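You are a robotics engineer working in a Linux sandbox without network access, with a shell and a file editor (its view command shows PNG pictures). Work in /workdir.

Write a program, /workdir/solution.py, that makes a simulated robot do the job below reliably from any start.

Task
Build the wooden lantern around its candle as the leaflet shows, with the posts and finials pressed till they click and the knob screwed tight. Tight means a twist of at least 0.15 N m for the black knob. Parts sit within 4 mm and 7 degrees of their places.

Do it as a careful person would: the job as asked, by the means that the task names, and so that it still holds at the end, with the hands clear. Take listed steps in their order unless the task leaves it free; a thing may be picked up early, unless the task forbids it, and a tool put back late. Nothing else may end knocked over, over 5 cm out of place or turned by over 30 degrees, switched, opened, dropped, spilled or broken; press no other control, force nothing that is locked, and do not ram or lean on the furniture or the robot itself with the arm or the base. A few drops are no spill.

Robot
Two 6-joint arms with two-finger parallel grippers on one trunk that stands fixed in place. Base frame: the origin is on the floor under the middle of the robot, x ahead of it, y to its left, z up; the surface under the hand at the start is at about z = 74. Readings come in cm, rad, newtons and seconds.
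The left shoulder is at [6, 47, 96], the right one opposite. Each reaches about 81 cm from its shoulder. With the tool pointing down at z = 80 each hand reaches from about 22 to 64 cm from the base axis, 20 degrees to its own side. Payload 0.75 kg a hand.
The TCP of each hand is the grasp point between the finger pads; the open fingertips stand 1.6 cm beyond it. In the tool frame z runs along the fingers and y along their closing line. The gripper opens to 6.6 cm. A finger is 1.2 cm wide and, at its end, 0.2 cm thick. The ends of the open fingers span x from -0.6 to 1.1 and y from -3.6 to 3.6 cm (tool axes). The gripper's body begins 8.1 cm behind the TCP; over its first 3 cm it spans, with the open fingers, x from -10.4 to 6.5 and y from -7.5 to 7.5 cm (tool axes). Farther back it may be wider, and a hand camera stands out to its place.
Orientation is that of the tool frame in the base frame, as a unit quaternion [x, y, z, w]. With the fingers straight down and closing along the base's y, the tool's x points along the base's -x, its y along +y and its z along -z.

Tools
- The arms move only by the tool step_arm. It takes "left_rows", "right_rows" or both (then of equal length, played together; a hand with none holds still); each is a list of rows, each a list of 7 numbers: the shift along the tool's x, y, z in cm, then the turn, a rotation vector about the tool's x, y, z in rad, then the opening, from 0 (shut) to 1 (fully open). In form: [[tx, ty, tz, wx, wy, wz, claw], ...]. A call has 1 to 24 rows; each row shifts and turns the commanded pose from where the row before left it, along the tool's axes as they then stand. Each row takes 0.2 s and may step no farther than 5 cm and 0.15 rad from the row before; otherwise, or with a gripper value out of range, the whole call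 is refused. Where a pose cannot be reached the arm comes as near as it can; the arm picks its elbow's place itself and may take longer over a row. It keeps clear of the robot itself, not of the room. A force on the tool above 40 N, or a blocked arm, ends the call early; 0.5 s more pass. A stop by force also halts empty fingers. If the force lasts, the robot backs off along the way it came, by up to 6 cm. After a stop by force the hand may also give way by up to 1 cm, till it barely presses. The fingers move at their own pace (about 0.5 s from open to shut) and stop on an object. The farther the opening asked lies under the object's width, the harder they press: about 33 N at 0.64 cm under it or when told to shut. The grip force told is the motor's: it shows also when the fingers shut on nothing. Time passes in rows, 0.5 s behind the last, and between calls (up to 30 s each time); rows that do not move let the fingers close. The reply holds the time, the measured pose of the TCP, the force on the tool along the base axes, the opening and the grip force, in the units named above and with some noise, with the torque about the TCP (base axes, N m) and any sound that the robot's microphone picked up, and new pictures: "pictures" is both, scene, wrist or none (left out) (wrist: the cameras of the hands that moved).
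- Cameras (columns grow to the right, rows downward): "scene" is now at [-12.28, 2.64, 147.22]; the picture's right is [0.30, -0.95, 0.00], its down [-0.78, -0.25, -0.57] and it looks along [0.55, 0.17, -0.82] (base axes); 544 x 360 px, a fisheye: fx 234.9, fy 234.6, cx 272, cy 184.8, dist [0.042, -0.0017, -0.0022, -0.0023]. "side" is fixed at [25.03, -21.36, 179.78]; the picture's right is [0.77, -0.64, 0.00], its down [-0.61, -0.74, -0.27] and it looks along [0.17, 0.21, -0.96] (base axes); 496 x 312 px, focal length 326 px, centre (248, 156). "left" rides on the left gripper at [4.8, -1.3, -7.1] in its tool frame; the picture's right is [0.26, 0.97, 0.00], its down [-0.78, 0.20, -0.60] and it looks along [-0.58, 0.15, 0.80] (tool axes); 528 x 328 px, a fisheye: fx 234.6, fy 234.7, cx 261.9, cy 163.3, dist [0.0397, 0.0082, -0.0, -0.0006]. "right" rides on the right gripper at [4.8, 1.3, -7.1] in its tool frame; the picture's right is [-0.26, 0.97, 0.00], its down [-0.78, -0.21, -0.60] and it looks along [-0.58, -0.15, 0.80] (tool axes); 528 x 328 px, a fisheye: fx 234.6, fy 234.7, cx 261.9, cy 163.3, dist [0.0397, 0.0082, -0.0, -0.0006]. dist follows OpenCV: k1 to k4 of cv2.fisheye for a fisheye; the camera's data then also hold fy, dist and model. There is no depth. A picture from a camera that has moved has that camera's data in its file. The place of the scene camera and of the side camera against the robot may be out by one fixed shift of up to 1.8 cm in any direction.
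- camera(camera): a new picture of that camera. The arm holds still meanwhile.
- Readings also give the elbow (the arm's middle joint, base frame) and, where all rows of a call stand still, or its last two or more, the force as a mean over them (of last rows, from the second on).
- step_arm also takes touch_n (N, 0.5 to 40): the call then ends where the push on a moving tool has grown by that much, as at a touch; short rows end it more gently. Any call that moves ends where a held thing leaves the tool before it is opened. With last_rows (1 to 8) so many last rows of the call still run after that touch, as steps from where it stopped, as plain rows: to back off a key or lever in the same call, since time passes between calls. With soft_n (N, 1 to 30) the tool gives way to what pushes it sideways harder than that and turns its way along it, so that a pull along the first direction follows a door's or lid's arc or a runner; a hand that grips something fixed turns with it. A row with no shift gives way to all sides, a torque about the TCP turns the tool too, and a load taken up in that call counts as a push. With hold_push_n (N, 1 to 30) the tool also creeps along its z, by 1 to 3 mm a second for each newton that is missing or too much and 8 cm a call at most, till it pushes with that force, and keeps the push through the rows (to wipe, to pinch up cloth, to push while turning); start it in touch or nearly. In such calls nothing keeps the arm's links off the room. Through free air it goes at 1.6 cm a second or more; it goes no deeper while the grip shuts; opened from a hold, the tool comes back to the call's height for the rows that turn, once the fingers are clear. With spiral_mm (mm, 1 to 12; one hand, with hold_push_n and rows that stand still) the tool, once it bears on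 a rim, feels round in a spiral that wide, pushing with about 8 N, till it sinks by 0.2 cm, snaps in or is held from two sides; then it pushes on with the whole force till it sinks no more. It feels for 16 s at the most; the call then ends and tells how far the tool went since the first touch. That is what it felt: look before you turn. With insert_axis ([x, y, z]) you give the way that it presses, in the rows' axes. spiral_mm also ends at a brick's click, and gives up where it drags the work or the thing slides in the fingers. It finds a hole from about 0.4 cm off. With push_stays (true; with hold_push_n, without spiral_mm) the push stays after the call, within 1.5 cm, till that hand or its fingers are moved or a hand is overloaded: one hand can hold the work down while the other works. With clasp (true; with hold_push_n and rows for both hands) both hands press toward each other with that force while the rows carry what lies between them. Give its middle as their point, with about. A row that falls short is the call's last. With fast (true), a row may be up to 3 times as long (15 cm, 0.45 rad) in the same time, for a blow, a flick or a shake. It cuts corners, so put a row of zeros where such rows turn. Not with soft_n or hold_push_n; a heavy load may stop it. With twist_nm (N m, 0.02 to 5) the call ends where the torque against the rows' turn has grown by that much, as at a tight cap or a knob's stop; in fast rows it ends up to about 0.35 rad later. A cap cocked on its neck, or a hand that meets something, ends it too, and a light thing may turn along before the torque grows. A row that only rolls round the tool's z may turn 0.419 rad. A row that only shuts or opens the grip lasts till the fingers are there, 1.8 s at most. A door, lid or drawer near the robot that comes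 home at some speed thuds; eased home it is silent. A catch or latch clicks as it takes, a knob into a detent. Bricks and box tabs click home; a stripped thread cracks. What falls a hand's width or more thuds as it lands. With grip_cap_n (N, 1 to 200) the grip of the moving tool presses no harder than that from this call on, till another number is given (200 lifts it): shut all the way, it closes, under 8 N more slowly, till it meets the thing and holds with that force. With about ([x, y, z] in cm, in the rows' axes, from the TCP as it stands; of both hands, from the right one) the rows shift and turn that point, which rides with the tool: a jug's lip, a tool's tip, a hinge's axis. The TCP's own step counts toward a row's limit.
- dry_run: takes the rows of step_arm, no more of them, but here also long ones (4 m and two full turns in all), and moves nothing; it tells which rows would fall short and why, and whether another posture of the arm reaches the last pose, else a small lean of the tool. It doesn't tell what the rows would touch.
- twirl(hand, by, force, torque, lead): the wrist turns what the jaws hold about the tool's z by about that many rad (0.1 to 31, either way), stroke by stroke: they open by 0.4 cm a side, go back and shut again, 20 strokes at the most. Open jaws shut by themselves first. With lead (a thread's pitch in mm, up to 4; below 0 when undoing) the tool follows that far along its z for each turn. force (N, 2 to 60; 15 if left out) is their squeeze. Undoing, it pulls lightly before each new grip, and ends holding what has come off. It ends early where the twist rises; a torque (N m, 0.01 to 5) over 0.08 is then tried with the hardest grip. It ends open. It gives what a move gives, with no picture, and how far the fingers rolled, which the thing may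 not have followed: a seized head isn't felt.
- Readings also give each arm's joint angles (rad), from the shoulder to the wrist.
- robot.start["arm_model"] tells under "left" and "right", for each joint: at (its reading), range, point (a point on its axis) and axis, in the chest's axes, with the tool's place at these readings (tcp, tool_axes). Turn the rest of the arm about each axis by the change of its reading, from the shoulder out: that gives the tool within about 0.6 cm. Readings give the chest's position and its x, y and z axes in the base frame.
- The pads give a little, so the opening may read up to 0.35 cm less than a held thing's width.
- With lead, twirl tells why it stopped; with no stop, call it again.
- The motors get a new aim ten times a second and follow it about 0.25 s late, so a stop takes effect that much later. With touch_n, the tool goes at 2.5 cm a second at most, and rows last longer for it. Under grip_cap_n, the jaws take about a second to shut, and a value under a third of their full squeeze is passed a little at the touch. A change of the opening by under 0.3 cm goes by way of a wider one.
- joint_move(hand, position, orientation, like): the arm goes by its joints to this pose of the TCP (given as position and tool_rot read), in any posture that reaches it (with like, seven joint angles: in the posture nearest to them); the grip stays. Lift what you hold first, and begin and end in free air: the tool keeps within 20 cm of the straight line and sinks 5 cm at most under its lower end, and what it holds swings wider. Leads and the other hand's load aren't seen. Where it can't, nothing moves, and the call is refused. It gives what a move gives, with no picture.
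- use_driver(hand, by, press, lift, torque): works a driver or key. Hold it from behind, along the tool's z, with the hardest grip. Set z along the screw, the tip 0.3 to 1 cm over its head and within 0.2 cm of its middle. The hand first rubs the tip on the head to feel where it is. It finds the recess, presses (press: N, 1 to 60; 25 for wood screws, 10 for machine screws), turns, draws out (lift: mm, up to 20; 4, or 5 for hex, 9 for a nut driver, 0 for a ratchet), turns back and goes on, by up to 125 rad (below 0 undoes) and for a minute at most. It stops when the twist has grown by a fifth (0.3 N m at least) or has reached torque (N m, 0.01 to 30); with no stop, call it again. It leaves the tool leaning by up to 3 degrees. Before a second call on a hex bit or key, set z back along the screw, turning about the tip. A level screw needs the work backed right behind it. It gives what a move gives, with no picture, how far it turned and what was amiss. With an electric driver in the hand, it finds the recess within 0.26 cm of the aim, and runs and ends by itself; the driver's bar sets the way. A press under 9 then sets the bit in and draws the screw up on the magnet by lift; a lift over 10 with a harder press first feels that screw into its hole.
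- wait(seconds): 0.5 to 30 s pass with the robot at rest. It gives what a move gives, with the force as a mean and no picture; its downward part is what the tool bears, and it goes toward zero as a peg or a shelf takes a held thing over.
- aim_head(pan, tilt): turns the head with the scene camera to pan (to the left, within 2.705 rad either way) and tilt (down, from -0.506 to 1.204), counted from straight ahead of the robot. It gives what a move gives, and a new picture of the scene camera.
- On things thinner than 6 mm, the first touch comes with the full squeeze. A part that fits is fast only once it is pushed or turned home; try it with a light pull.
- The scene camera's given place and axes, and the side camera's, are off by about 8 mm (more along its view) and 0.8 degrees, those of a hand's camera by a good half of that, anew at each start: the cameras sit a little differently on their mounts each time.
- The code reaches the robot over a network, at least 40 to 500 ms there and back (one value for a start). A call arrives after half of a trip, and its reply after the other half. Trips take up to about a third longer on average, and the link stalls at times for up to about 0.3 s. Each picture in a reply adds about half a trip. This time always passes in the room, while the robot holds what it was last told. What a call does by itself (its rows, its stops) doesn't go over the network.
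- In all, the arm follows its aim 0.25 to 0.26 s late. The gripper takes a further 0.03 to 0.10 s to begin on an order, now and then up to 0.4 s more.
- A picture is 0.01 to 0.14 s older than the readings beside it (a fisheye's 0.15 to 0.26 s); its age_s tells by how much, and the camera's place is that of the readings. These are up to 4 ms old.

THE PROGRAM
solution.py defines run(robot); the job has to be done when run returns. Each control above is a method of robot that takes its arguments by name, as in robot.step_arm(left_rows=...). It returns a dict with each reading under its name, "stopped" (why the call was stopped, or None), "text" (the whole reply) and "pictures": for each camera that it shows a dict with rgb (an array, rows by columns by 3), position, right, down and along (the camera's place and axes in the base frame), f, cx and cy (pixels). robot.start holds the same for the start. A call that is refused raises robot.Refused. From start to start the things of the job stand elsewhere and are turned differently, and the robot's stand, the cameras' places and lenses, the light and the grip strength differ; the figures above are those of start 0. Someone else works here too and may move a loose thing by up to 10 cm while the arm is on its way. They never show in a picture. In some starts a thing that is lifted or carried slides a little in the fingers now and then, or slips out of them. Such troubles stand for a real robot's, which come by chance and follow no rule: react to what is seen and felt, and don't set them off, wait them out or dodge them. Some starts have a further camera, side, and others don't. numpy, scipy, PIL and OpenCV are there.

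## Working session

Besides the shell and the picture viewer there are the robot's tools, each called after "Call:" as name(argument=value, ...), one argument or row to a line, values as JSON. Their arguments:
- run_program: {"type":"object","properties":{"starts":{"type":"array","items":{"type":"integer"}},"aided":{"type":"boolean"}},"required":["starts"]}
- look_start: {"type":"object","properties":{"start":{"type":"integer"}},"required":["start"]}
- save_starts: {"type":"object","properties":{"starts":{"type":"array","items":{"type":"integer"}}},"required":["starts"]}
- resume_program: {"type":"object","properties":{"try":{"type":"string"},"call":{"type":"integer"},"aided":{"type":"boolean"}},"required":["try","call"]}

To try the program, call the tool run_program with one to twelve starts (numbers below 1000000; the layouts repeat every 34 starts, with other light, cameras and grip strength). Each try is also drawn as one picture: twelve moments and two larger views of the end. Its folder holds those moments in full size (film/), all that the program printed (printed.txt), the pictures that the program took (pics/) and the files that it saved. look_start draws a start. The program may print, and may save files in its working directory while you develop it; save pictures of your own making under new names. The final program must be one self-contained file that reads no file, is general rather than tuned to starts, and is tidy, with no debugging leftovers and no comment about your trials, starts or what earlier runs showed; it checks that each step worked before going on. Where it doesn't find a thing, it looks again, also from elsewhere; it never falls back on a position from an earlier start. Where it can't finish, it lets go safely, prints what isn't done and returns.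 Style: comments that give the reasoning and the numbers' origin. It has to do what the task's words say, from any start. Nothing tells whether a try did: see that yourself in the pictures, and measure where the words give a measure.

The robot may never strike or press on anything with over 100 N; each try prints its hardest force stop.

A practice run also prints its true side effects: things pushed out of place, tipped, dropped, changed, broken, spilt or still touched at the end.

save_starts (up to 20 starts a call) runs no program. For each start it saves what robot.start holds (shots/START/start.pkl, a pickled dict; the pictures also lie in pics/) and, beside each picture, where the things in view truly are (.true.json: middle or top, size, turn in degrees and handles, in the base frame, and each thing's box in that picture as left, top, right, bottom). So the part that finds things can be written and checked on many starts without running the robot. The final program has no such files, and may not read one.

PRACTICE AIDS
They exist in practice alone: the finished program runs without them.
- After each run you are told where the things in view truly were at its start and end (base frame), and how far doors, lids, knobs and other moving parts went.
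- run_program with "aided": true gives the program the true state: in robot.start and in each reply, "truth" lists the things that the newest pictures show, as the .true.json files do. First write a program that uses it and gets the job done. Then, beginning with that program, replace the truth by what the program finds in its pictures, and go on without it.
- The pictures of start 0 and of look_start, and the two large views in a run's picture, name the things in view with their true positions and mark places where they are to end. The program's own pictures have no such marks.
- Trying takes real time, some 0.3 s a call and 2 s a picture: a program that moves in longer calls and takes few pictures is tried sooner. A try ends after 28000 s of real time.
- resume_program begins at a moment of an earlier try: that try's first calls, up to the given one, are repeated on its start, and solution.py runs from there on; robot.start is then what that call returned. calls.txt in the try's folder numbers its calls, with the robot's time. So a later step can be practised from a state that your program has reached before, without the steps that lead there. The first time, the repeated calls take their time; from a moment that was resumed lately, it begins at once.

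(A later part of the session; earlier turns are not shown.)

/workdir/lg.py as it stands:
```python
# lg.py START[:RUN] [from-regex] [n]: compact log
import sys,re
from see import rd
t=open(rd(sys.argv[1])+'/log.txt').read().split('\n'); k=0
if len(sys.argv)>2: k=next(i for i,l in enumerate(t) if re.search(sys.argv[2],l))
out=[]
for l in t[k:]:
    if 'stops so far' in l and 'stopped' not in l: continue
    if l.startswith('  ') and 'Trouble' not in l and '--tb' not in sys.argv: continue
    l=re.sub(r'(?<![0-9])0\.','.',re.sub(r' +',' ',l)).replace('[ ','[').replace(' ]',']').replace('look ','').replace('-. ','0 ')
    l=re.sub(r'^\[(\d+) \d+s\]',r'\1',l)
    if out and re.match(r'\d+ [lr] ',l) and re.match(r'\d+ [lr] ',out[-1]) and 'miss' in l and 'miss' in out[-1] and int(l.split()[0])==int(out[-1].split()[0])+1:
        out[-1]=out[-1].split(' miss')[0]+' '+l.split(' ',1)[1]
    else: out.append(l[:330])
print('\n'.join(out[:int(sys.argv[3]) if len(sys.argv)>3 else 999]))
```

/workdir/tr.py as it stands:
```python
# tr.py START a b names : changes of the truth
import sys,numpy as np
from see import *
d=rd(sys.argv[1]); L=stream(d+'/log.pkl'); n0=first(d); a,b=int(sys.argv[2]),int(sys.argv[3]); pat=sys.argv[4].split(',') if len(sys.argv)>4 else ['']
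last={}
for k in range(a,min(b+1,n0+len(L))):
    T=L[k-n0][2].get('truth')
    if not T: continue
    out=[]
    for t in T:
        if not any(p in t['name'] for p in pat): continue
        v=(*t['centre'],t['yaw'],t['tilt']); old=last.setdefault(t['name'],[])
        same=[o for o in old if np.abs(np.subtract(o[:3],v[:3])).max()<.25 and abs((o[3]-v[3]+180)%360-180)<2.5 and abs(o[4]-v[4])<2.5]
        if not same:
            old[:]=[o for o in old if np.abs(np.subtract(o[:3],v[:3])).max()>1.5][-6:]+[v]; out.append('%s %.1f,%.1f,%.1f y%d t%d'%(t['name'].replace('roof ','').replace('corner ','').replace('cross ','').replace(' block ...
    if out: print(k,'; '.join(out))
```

```bash
cd /workdir; cat > cl.sh <<'E'
# cl.sh START from to : very compact log
python lg.py $1 "^\[$2 " 999 | awk -v a=$2 -v b=$3 '$1>=a && $1<=b' | sed 's/ miss / /; s/hover /h/; s/ aim / a/; s/sink /S/; s/ step_arm//; s/ [lr] \.[0-9]* [a-z]* /~/g; s/ LOW [a-z]* [^ ]*//g' | cut -c1-${4:-90} | tr '\n' '|'; echo
E
sh cl.sh 68 161 215; python tr.py 68 172 269 post,base | cut -c1-70 | head -12 | tr '\n' '|'; echo; echo; sh cl.sh 72 292 350;  python tr.py 72 310 447 post,base | cut -c1-70 | head -12| tr '\n' '|'
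```

```text
161~.97/42 |161 left candle 1,0,-2/0,0,0|161 ===== post cpu 48 min 13|161 plan post left cost .4 tilt .4 open 3.4 lean .00 [42.42 17.94 74.56] -> [35.6 -4.97 74|164~.99/87 off [.21 .14 -10.89]|167~.73/90 off [.17 0 -7.97]|169~.87/66 off [.02 -.13 .1]|170 shut 1.93 200|172 trace post .68 -9,0,-73,-3,31,2|172~.77/30 in 0,-79,36|175~.87/31~.77/39 7,-17,206/-10,-1,17 in -1,-53,24|177 h0 28,15,170/0,-6,5 a0,0|178 h1 1,4,108/0,-1,-6 a0,0|179~.64/33~.79/38 1,0,110/3,-1,3 in 1,-57,26|181 S.57 up -.11 1,-2,65/4,1,2|182 ! ['heard: snap']|182 S.70 up .49 4,-23,55/-5,1,6|183 S.51 up 1.02 8,-45,57/-14,1,10|184~.73/33 4,-15,63/3,3,19 in 14,-70,43|185 trace base .77 16,4,1,7,2,-3|185~.66/38 -21,-12,66/2,0,24 in 16,-71,49|186 h0 -24,-18,73/0,2,-7 a0,-1|187 h1 -12,-3,70/2,1,4 a0,-1|188~.91/33~.78/37 0,4,64/2,-4,10 in 15,-71,49|190 S.50 up .26 0,0,57/-1,-4,11|191~.91/33~.78/38 1,-1,64/-4,-4,14 in 11,-74,46|193 h2 11,14,82/4,-3,-9 a0,0|194~.94/32~.74/35 3,9,82/-2,-6,10 in 5,-77,40|196 S.56 up .35 -3,-9,67/-12,-1,12|197~.97/31~.76/37 3,2,74/0,-5,19 in 11,-86,52|199 h3 -11,-4,90/-1,0,-19 a1,0|200~.90/30~.60/36 3,11,90/2,-6,11 in 11,-89,56|202 S.56 up .46 -4,0,78/-2,-4,9|203~.90/21~.76/37 3,6,79/6,-7,10 in 16,-92,66|205 h4 -43,0,83/5,3,-30 a-6,-3|206~.90/30~.78/31 2,6,88/4,-6,9 in 14,-100,67|208 h5 -2,-6,100/0,-3,-17 a-6,-3|209 trace base .84 4,-15,2,-4,0,-22|209~.90/21~.83/31 5,10,91/3,-4,8 in 14,-97,68|211 h6 3,-7,94/-4,-4,-17 a-6,-3|212 trace base .91 13,-5,2,-4,0,-22|212~.93/30~.77/31 6,7,88/0,-5,8 in 14,-97,68|214 h7 -13,4,75/2,3,-24 a-6,-3|215 trace base .77 5,9,0,4,-1,-28|215~.77/30~.65/30 -1,1,81/-1,2,9 in 15,-98,69|
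172 base 30.8,1.3,75.3 y-101 t0; post 41.3,18.1,84.5 y-91 t2; post 46.|173 post 34.7,-4.4,95.7 y169 t1|174 post 34.8,-4.7,83.9 y170 t1|177 post 35.0,-4.5,83.5 y169 t0|178 post 34.7,-4.6,82.9 y168 t0|181 post 34.8,-4.6,82.4 y168 t1|183 base 30.7,1.1,75.6 y-101 t2; post 34.8,-4.9,82.4 y169 t2|186 base 31.0,0.9,75.4 y-102 t0|199 base 31.3,1.1,75.4 y-105 t1; post 34.9,-4.9,82.5 y165 t1|205 post 34.4,-5.1,82.3 y162 t0|208 base 31.2,1.1,75.4 y-109 t1|213 post 34.3,-5.4,82.4 y159 t0|

292~.91/80 |292 left post 1,3,2/-1,-1,-24|292 ===== post cpu 98 min 21|292 plan post left cost 3.2 tilt -.6 open 3.4 lean .00 [59.36 9.39 74.54] -> [34.85 -11.56|295~.85/53 off [-.02 -.02 -11.11]|298~.87/52 off [.15 .15 -8.09]|300~.60/10 off [.25 0 -.04]|302~.50/12 off [.23 .09 -.11]|304~.40/15 off [-.08 -.03 .05]|305 shut 1.95 200|307 trace post .47 -59,-1,53,-1,-6,-2|307~.38/13 in -1,3,0|311 trace post .46 -5,0,-3,0,-4,0|311~.46/13~.70/36 -3,37,216/18,4,-3 in -10,-4,-9|313 h0 -26,9,124/6,4,-6 a0,0|314 h1 1,8,106/2,-1,4 a0,0|315 trace post .38 4,0,4,0,4,0|315~.38/13~.76/36 1,12,109/4,1,4 in -13,-6,-11|317 h2 11,-10,146/-2,-3,-1 a0,0|318 trace post .43 -45,0,34,-1,0,-1|318~.38/13~.69/34 10,-9,145/-1,-2,-2 in -14,-7,-12|320 h3 2,8,114/2,-3,1 a0,0|321 trace post .38 -3,0,-2,0,-3,0|321~.38/13~.78/36 3,10,115/3,-2,1 in -15,-7,-13|323 S.56 up .35 2,0,110/-3,2,5|324 trace post .47 -47,0,32,-1,-1,-1|324~.38/13~.75/35 2,4,112/0,3,6 in -18,-10,-16|326 h4 5,6,145/2,0,-4 a-1,-3|327 trace post .39 -47,-1,33,-1,-3,-1|327~.38/13~.78/35 4,9,144/6,1,-6 in -20,-11,-20|329 h5 -6,-6,134/-3,1,-2 a-1,-3|330 trace post .43 1,1,-44,1,1,0|330~.38/13~.72/35 -6,-4,134/-1,1,-2 in -22,-12,-21|332 S.54 up .33 0,2,108/-3,5,0|333 trace post .31 -34,-1,46,-1,9,-1|333~.38/13~.72/35 1,9,110/7,4,2 in -28,-18,-31|335 h6 16,-2,148/-1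,-6,-6 a4,-3|336 trace post .47 15,0,-8,0,100,0|336~.29/14~.71/34 14,-4,146/-2,-6,-7 in -26,-15,-31|338 S.52 up .36 15,-19,112/-9,4,5|339 trace post .43 -54,0,-21,-1,-22,-1|339~.29/14~.76/37 12,1,114/9,2,4 in -39,-27,-49|341 h7 4,-15,139/-4,-6,-6 a-14,-4|342 trace post .35 58,1,104,2,105,1|342~.19/16~.69/34 5,-3,139/4,-4,-2 in -44,-34,-57|344 h8 -35,-12,115/3,3,-5 a-14,-4|345 trace post .29 50,0,42,0,49,0|345~.12/17~.91/34 -33,-14,116/3,3,-1 in -44,-34,-57|347 h9 -16,-6,146/-6,0,-7 a-14,-4|348 trace post .35 82,0,67,0,78,1|348~.12/17~.78/35 -16,-7,145/-7,0,-6 in -43,-33,-56|350 S.54 up .36 -14,-2,112/-3,6,4|
310 base 41.2,-8.4,75.3 y-14 t0; post 44.8,-14.5,82.3 y-103 t0; post 4|313 post 34.9,-12.0,83.6 y165 t0|314 post 35.2,-11.9,83.4 y166 t0|317 post 35.2,-12.1,83.8 y166 t1|320 post 35.2,-12.0,83.5 y166 t0|326 post 35.2,-12.0,83.8 y165 t0|332 post 35.2,-12.1,83.5 y166 t0|335 post 35.3,-12.1,83.8 y165 t1|338 post 35.3,-12.2,83.5 y166 t0|344 post 34.9,-12.3,83.5 y165 t1|347 post 35.0,-12.2,83.8 y165 t1|350 post 35.1,-12.1,83.5 y165 t1|
```

```bash
cd /workdir; python see.py 68 175 176 s72 311 312 s73 198 199 s75 212 213 --sc=1.5 --cols=2
```

```text
(no output)
```

View /workdir/v/a.png

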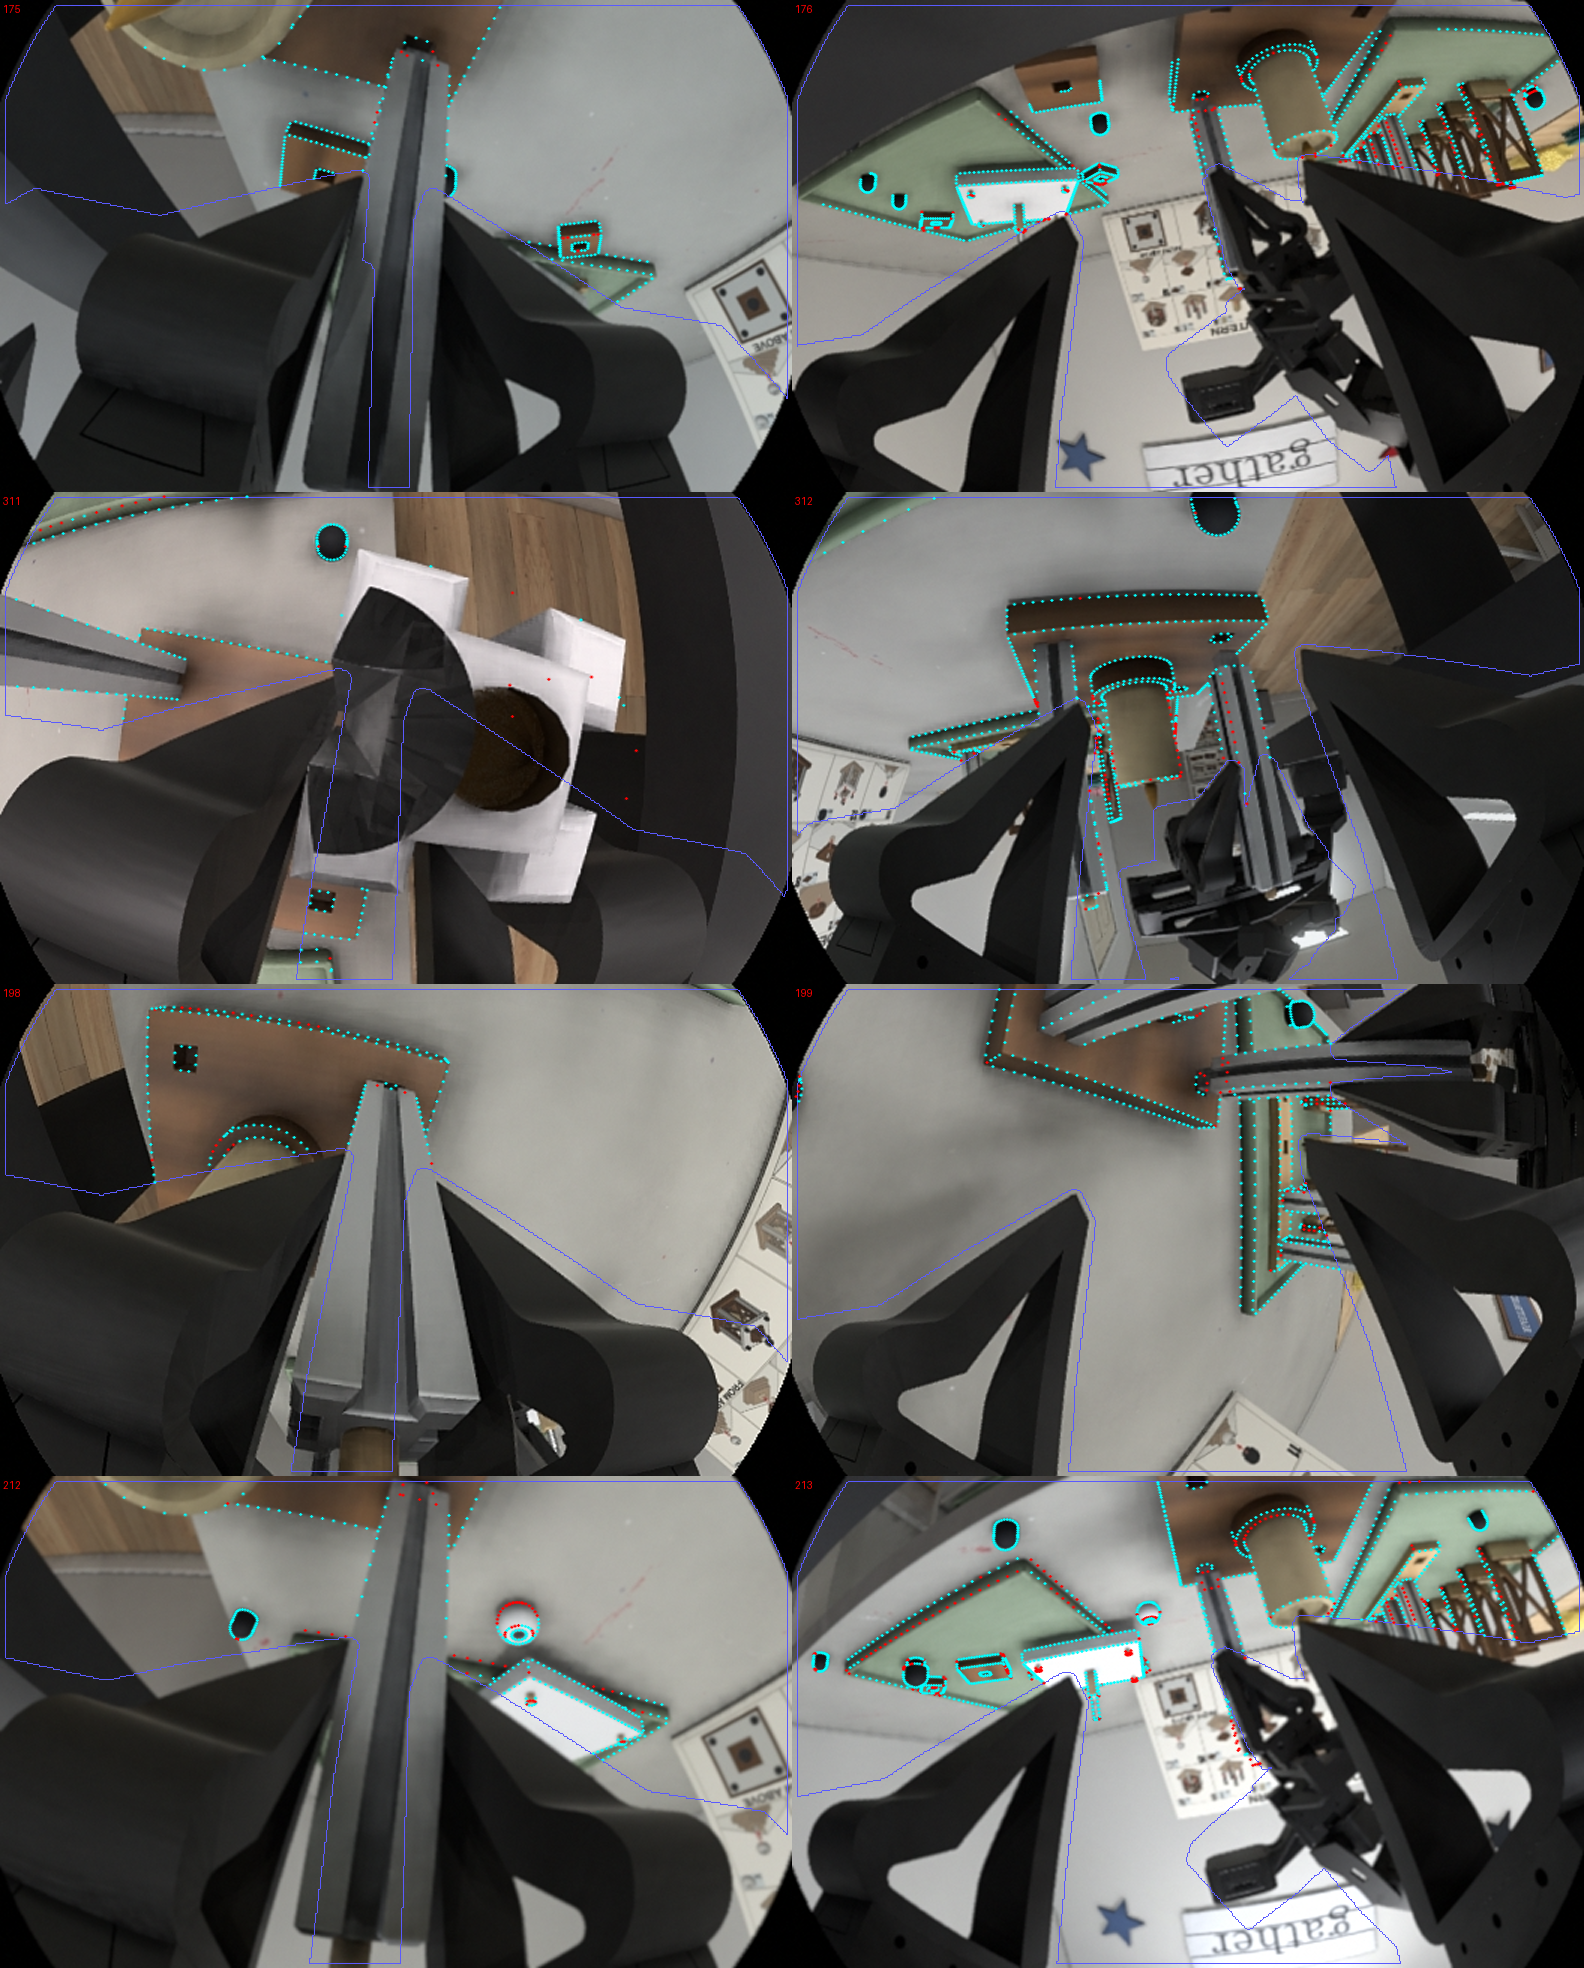

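```bash
cd /workdir; cat > cl.sh <<'E'
# cl.sh START from to : very compact log (hover, sink, trace, troubles)
python lg.py $1 "^\[$2 " 999 | awk -v a=$2 -v b=$3 '$1>=a && $1<=b' | grep -v " off \|=====" | sed 's/ miss / /; s/hover /h/; s/ aim / a/; s/sink /S/; s/ step_arm//; s/ [lr] \.[0-9]* [a-z]* /~/g; s/ LOW [a-z]* [^ ]*//g; s/ in [-0-9,]*$//; s/trace /T/' | cut -c1-${4:-70} | tr '\n' '|'; echo
E
sh cl.sh 71 458 560 | cut -c1-2600; python tr.py 71 470 748 panel,base | cut -c1-60 | awk 'NR>1' | head -14 | tr '\n' '|'; echo; echo; sh cl.sh 77 363 430 | cut -c1-1800; grep "plan panel" runs/022_start7[017]/log.txt | sed 's/.*start//; s/log.txt//; s/  */ /g' | cut -c1-75
```

```text
458~1.00/32 |458 left panel 0,3,2/-2,0,6|458 plan panel left cost .3 tilt .3 open 1.9 lean .00 [48.61 34.29 74.|468 shut .39 200|470~.93/41|473~.79/42~.81/58 5,30,1420/6,5,-8|475 h0 -10,-12,1331/-3,6,3 a-1,-5|476 h1 4,-8,1334/0,-4,-2 a-1,-5|477~.72/40~.83/63 -1,-3,1331/3,-2,-4|479 S.52 up .30 -3,1,1297/-1,-3,-2|480~.76/41~.94/64 -5,2,1295/-2,0,-8|482 h2 -4,-2,1318/4,0,1 a2,-6|483~.83/41~.96/64 -2,-2,1321/5,-2,1|485 S.57 up .38 9,-3,1305/-4,-3,3|486~.78/41~.95/64 5,-1,1302/-2,-2,2|488 h3 7,-5,1310/-2,-2,5 a1,-4|489~.78/41~.95/64 8,-10,1311/-4,-4,7|491 h4 4,-6,1332/1,-2,1 a1,-4|492~.78/41~.94/62 5,-5,1334/1,-3,0|494 S.57 up .35 -1,-7,1301/-6,1,3|495~.78/41~1.00/63 -3,-3,1300/-4,3,1|497 h5 -7,-2,1314/-3,1,0 a-5,-3|498~.76/41~.99/64 -6,-5,1317/-3,1,-1|500 S.57 up .34 1,-11,1301/-11,-3,3|501~.76/41~.94/64 -1,-8,1301/-9,-3,6|503 h6 -12,-1,1347/0,1,-6 a-2,5|504~.80/41~.95/63 -10,-4,1347/-1,1,-10|506 h7 1,9,1309/-2,-1,-1 a-2,5|507~.73/41~.94/64 1,6,1312/-3,-2,-1|509 S.57 up .28 4,2,1294/-9,-4,2|510~.78/41~.95/63 2,8,1295/-6,-4,3|512 h8 -1,-4,1318/0,2,0 a2,0|513~.76/41~.97/64 2,-10,1318/-1,1,1|515 S.54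 up .36 5,-7,1302/-7,-1,2|516~.78/41~.97/64 7,-6,1304/-6,-3,3|518 h9 -4,3,1314/-4,1,2 a-8,1|519~.76/41~.97/64 -9,6,1313/-3,2,-1|521 S.54 up .27 -4,3,1293/-8,0,1|522~.71/41~.98/63 -2,1,1294/-9,-2,2|524 h10 0,0,1312/-1,-1,10 a-10,-1|525~.78/41~.94/64 -2,-2,1313/0,-1,10|527 S.55 up .31 -2,2,1297/-5,-3,11|528~.76/41~.94/63 -2,0,1298/-5,-4,16|530 h11 6,2,1313/-1,0,14 a2,4|531~.78/41~.95/62 6,1,1316/-1,0,12|533 S.57 up .30 8,1,1296/-6,-3,14|534~.76/41~.94/63 5,4,1294/-4,-1,13|536 h12 11,17,1318/3,1,11 a12,9|537~.83/41~.98/62 12,16,1318/3,-1,11|539 S.55 up .32 13,17,1299/-1,-3,12|540~.78/41~.87/63 11,14,1301/0,-2,13|542 h13 -10,15,1333/6,1,-1 a-4,3|543~.76/41~.96/63 -8,13,1334/4,0,-6|545 S.55 up .33 2,-5,1300/-10,-5,-13|546~.71/41~.95/64 0,-4,1300/-10,-5,-11|548 h14 -7,-5,1329/1,-1,-3 a-6,-5|549~.76/41~.96/63 -4,-7,1330/2,-3,-2|551 S.55 up .36 -2,-8,1302/-5,0,1|552~.73/41~.95/62 -6,-10,1303/-6,1,-1|554 h15 9,2,1312/-4,4,8 a9,9|555~.73/41~.95/62 9,2,1314/-3,3,9|557 S.56 up .30 8,1,1297/-8,0,8|558~.76/41~.95/63 6,2,1294/-6,1,11|560 h16 3,3,1336/1,5,-1 a12,2|
471 panel 39.6,5.0,98.0 y-88 t1|472 panel 39.9,4.7,96.5 y-87 t1|475 panel 39.7,4.4,95.6 y-87 t1|479 panel 39.8,4.5,95.3 y-87 t0|484 panel 39.8,4.4,95.6 y-87 t0|509 panel 39.8,4.6,95.3 y-86 t0|542 panel 39.8,4.5,95.7 y-87 t0|545 panel 39.8,4.5,95.3 y-87 t1|548 panel 39.8,4.4,95.6 y-87 t0|557 panel 39.9,4.5,95.3 y-86 t1|560 panel 39.9,4.5,95.7 y-87 t0|563 panel 40.0,4.5,95.3 y-86 t1|566 panel 39.9,4.6,95.6 y-87 t0|569 panel 39.9,4.6,95.3 y-87 t0|

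363~.96/25 |363 left panel 0,0,2/1,2,6|363 plan panel left cost .3 tilt .3 open 1.9 lean .00 [56.4 47.63 74.5|375 shut .38 200|377~.71/48|380~.94/47~1.00/29 -23,-5,1407/-5,14,-11|382 h0 2,2,1332/-1,-3,-3 a1,0|383~.94/48~.97/32 3,2,1333/-3,-3,-4|385 S.64 up .43 16,6,1309/-3,-6,2|386~.94/48~.97/34 17,7,1309/-3,-6,3|388 h1 -6,-1,1320/2,6,0 a-8,-3|389~.92/48~.97/33 -2,-5,1325/-1,2,-3|391 S.59 up .29 1,-2,1295/-5,-3,-2|392~.88/49~1.00/34 -3,1,1293/-5,-1,-2|394 h2 -7,-6,1322/-2,3,-1 a-4,-3|395~.88/48~.99/32 -6,-6,1325/-3,2,0|397 S.57 up .33 4,0,1299/-4,-3,5|398~.88/48~.94/34 4,0,1299/-3,-2,4|400 h3 -7,-3,1331/1,-2,1 a-9,-3|401~.96/48~1.00/32 -8,-7,1335/-2,-5,0|403 S.59 up .34 -3,-14,1300/-8,-9,-3|404~.92/48~.99/34 -2,-8,1299/-4,-9,0|406 h4 -4,-2,1321/-2,0,-1 a-6,4|407~.94/49~1.00/32 -5,0,1325/-2,-1,-1|409 S.57 up .29 -4,6,1295/-5,-3,-2|410~.86/49~1.00/34 -5,4,1292/-5,-3,-4|412 h5 2,6,1320/0,1,3 a0,1|413~.86/49~1.00/32 4,7,1324/-1,-1,4|415 S.59 up .40 13,-1,1306/-5,-5,7|416~.92/49~.94/34 8,-1,1306/-5,-4,5|418 h6 -10,-5,1325/1,1,-2 a-8,1|419~.92/48~.99/32 -9,-7,1327/-1,0,-1|421 S.57 up .29 -8,-4,1295/-8,-4,2|422~.88/49~.97/34 -7,0,1293/-5,-3,3|424 h7 -12,-1,1321/3,1,6 a-7,0|425~.90/49~.99/32 -9,-7,1323/-2,-3,7|427 S.56 up .30 -8,-5,1296/-5,-5,5|428~.88/49~.97/34 -8,-3,1294/-4,-4,4|430 h8 20,5,1321/-3,-5,18 a6,5|
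70/:[339 686s] plan panel left cost 1.1 tilt 0.6 open 1.9 lean 0.00 [45.52 
70/:[451 858s] plan panel left cost 0.5 tilt 0.4 open 1.9 lean 0.00 [50.79 
70/:[500 958s] plan panel left cost 0.1 tilt 0.1 open 1.9 lean 0.00 [55.96 
70/:[544 1056s] plan panel left cost 0.6 tilt 0.3 open 1.9 lean 0.00 [61.14
71/:[326 730s] plan panel left cost 1.3 tilt 0.6 open 1.9 lean 0.00 [43.35 
71/:[458 952s] plan panel left cost 0.3 tilt 0.3 open 1.9 lean 0.00 [48.61 
71/:[748 1407s] plan panel left cost 0.0 tilt 0.1 open 1.9 lean 0.00 [53.86
71/:[803 1522s] plan panel left cost 0.2 tilt 0.2 open 1.9 lean 0.00 [59.05
77/:[310 622s] plan panel left cost 0.7 tilt 0.4 open 1.9 lean 0.00 [51.18 
77/:[363 715s] plan panel left cost 0.3 tilt 0.3 open 1.9 lean 0.00 [56.4 4
77/:[492 914s] plan panel left cost 0.9 tilt 0.1 open 1.9 lean 0.00 [61.62 
77/:[544 1005s] plan panel left cost 3.0 tilt 0.1 open 1.9 lean 0.17 [66.8 
```

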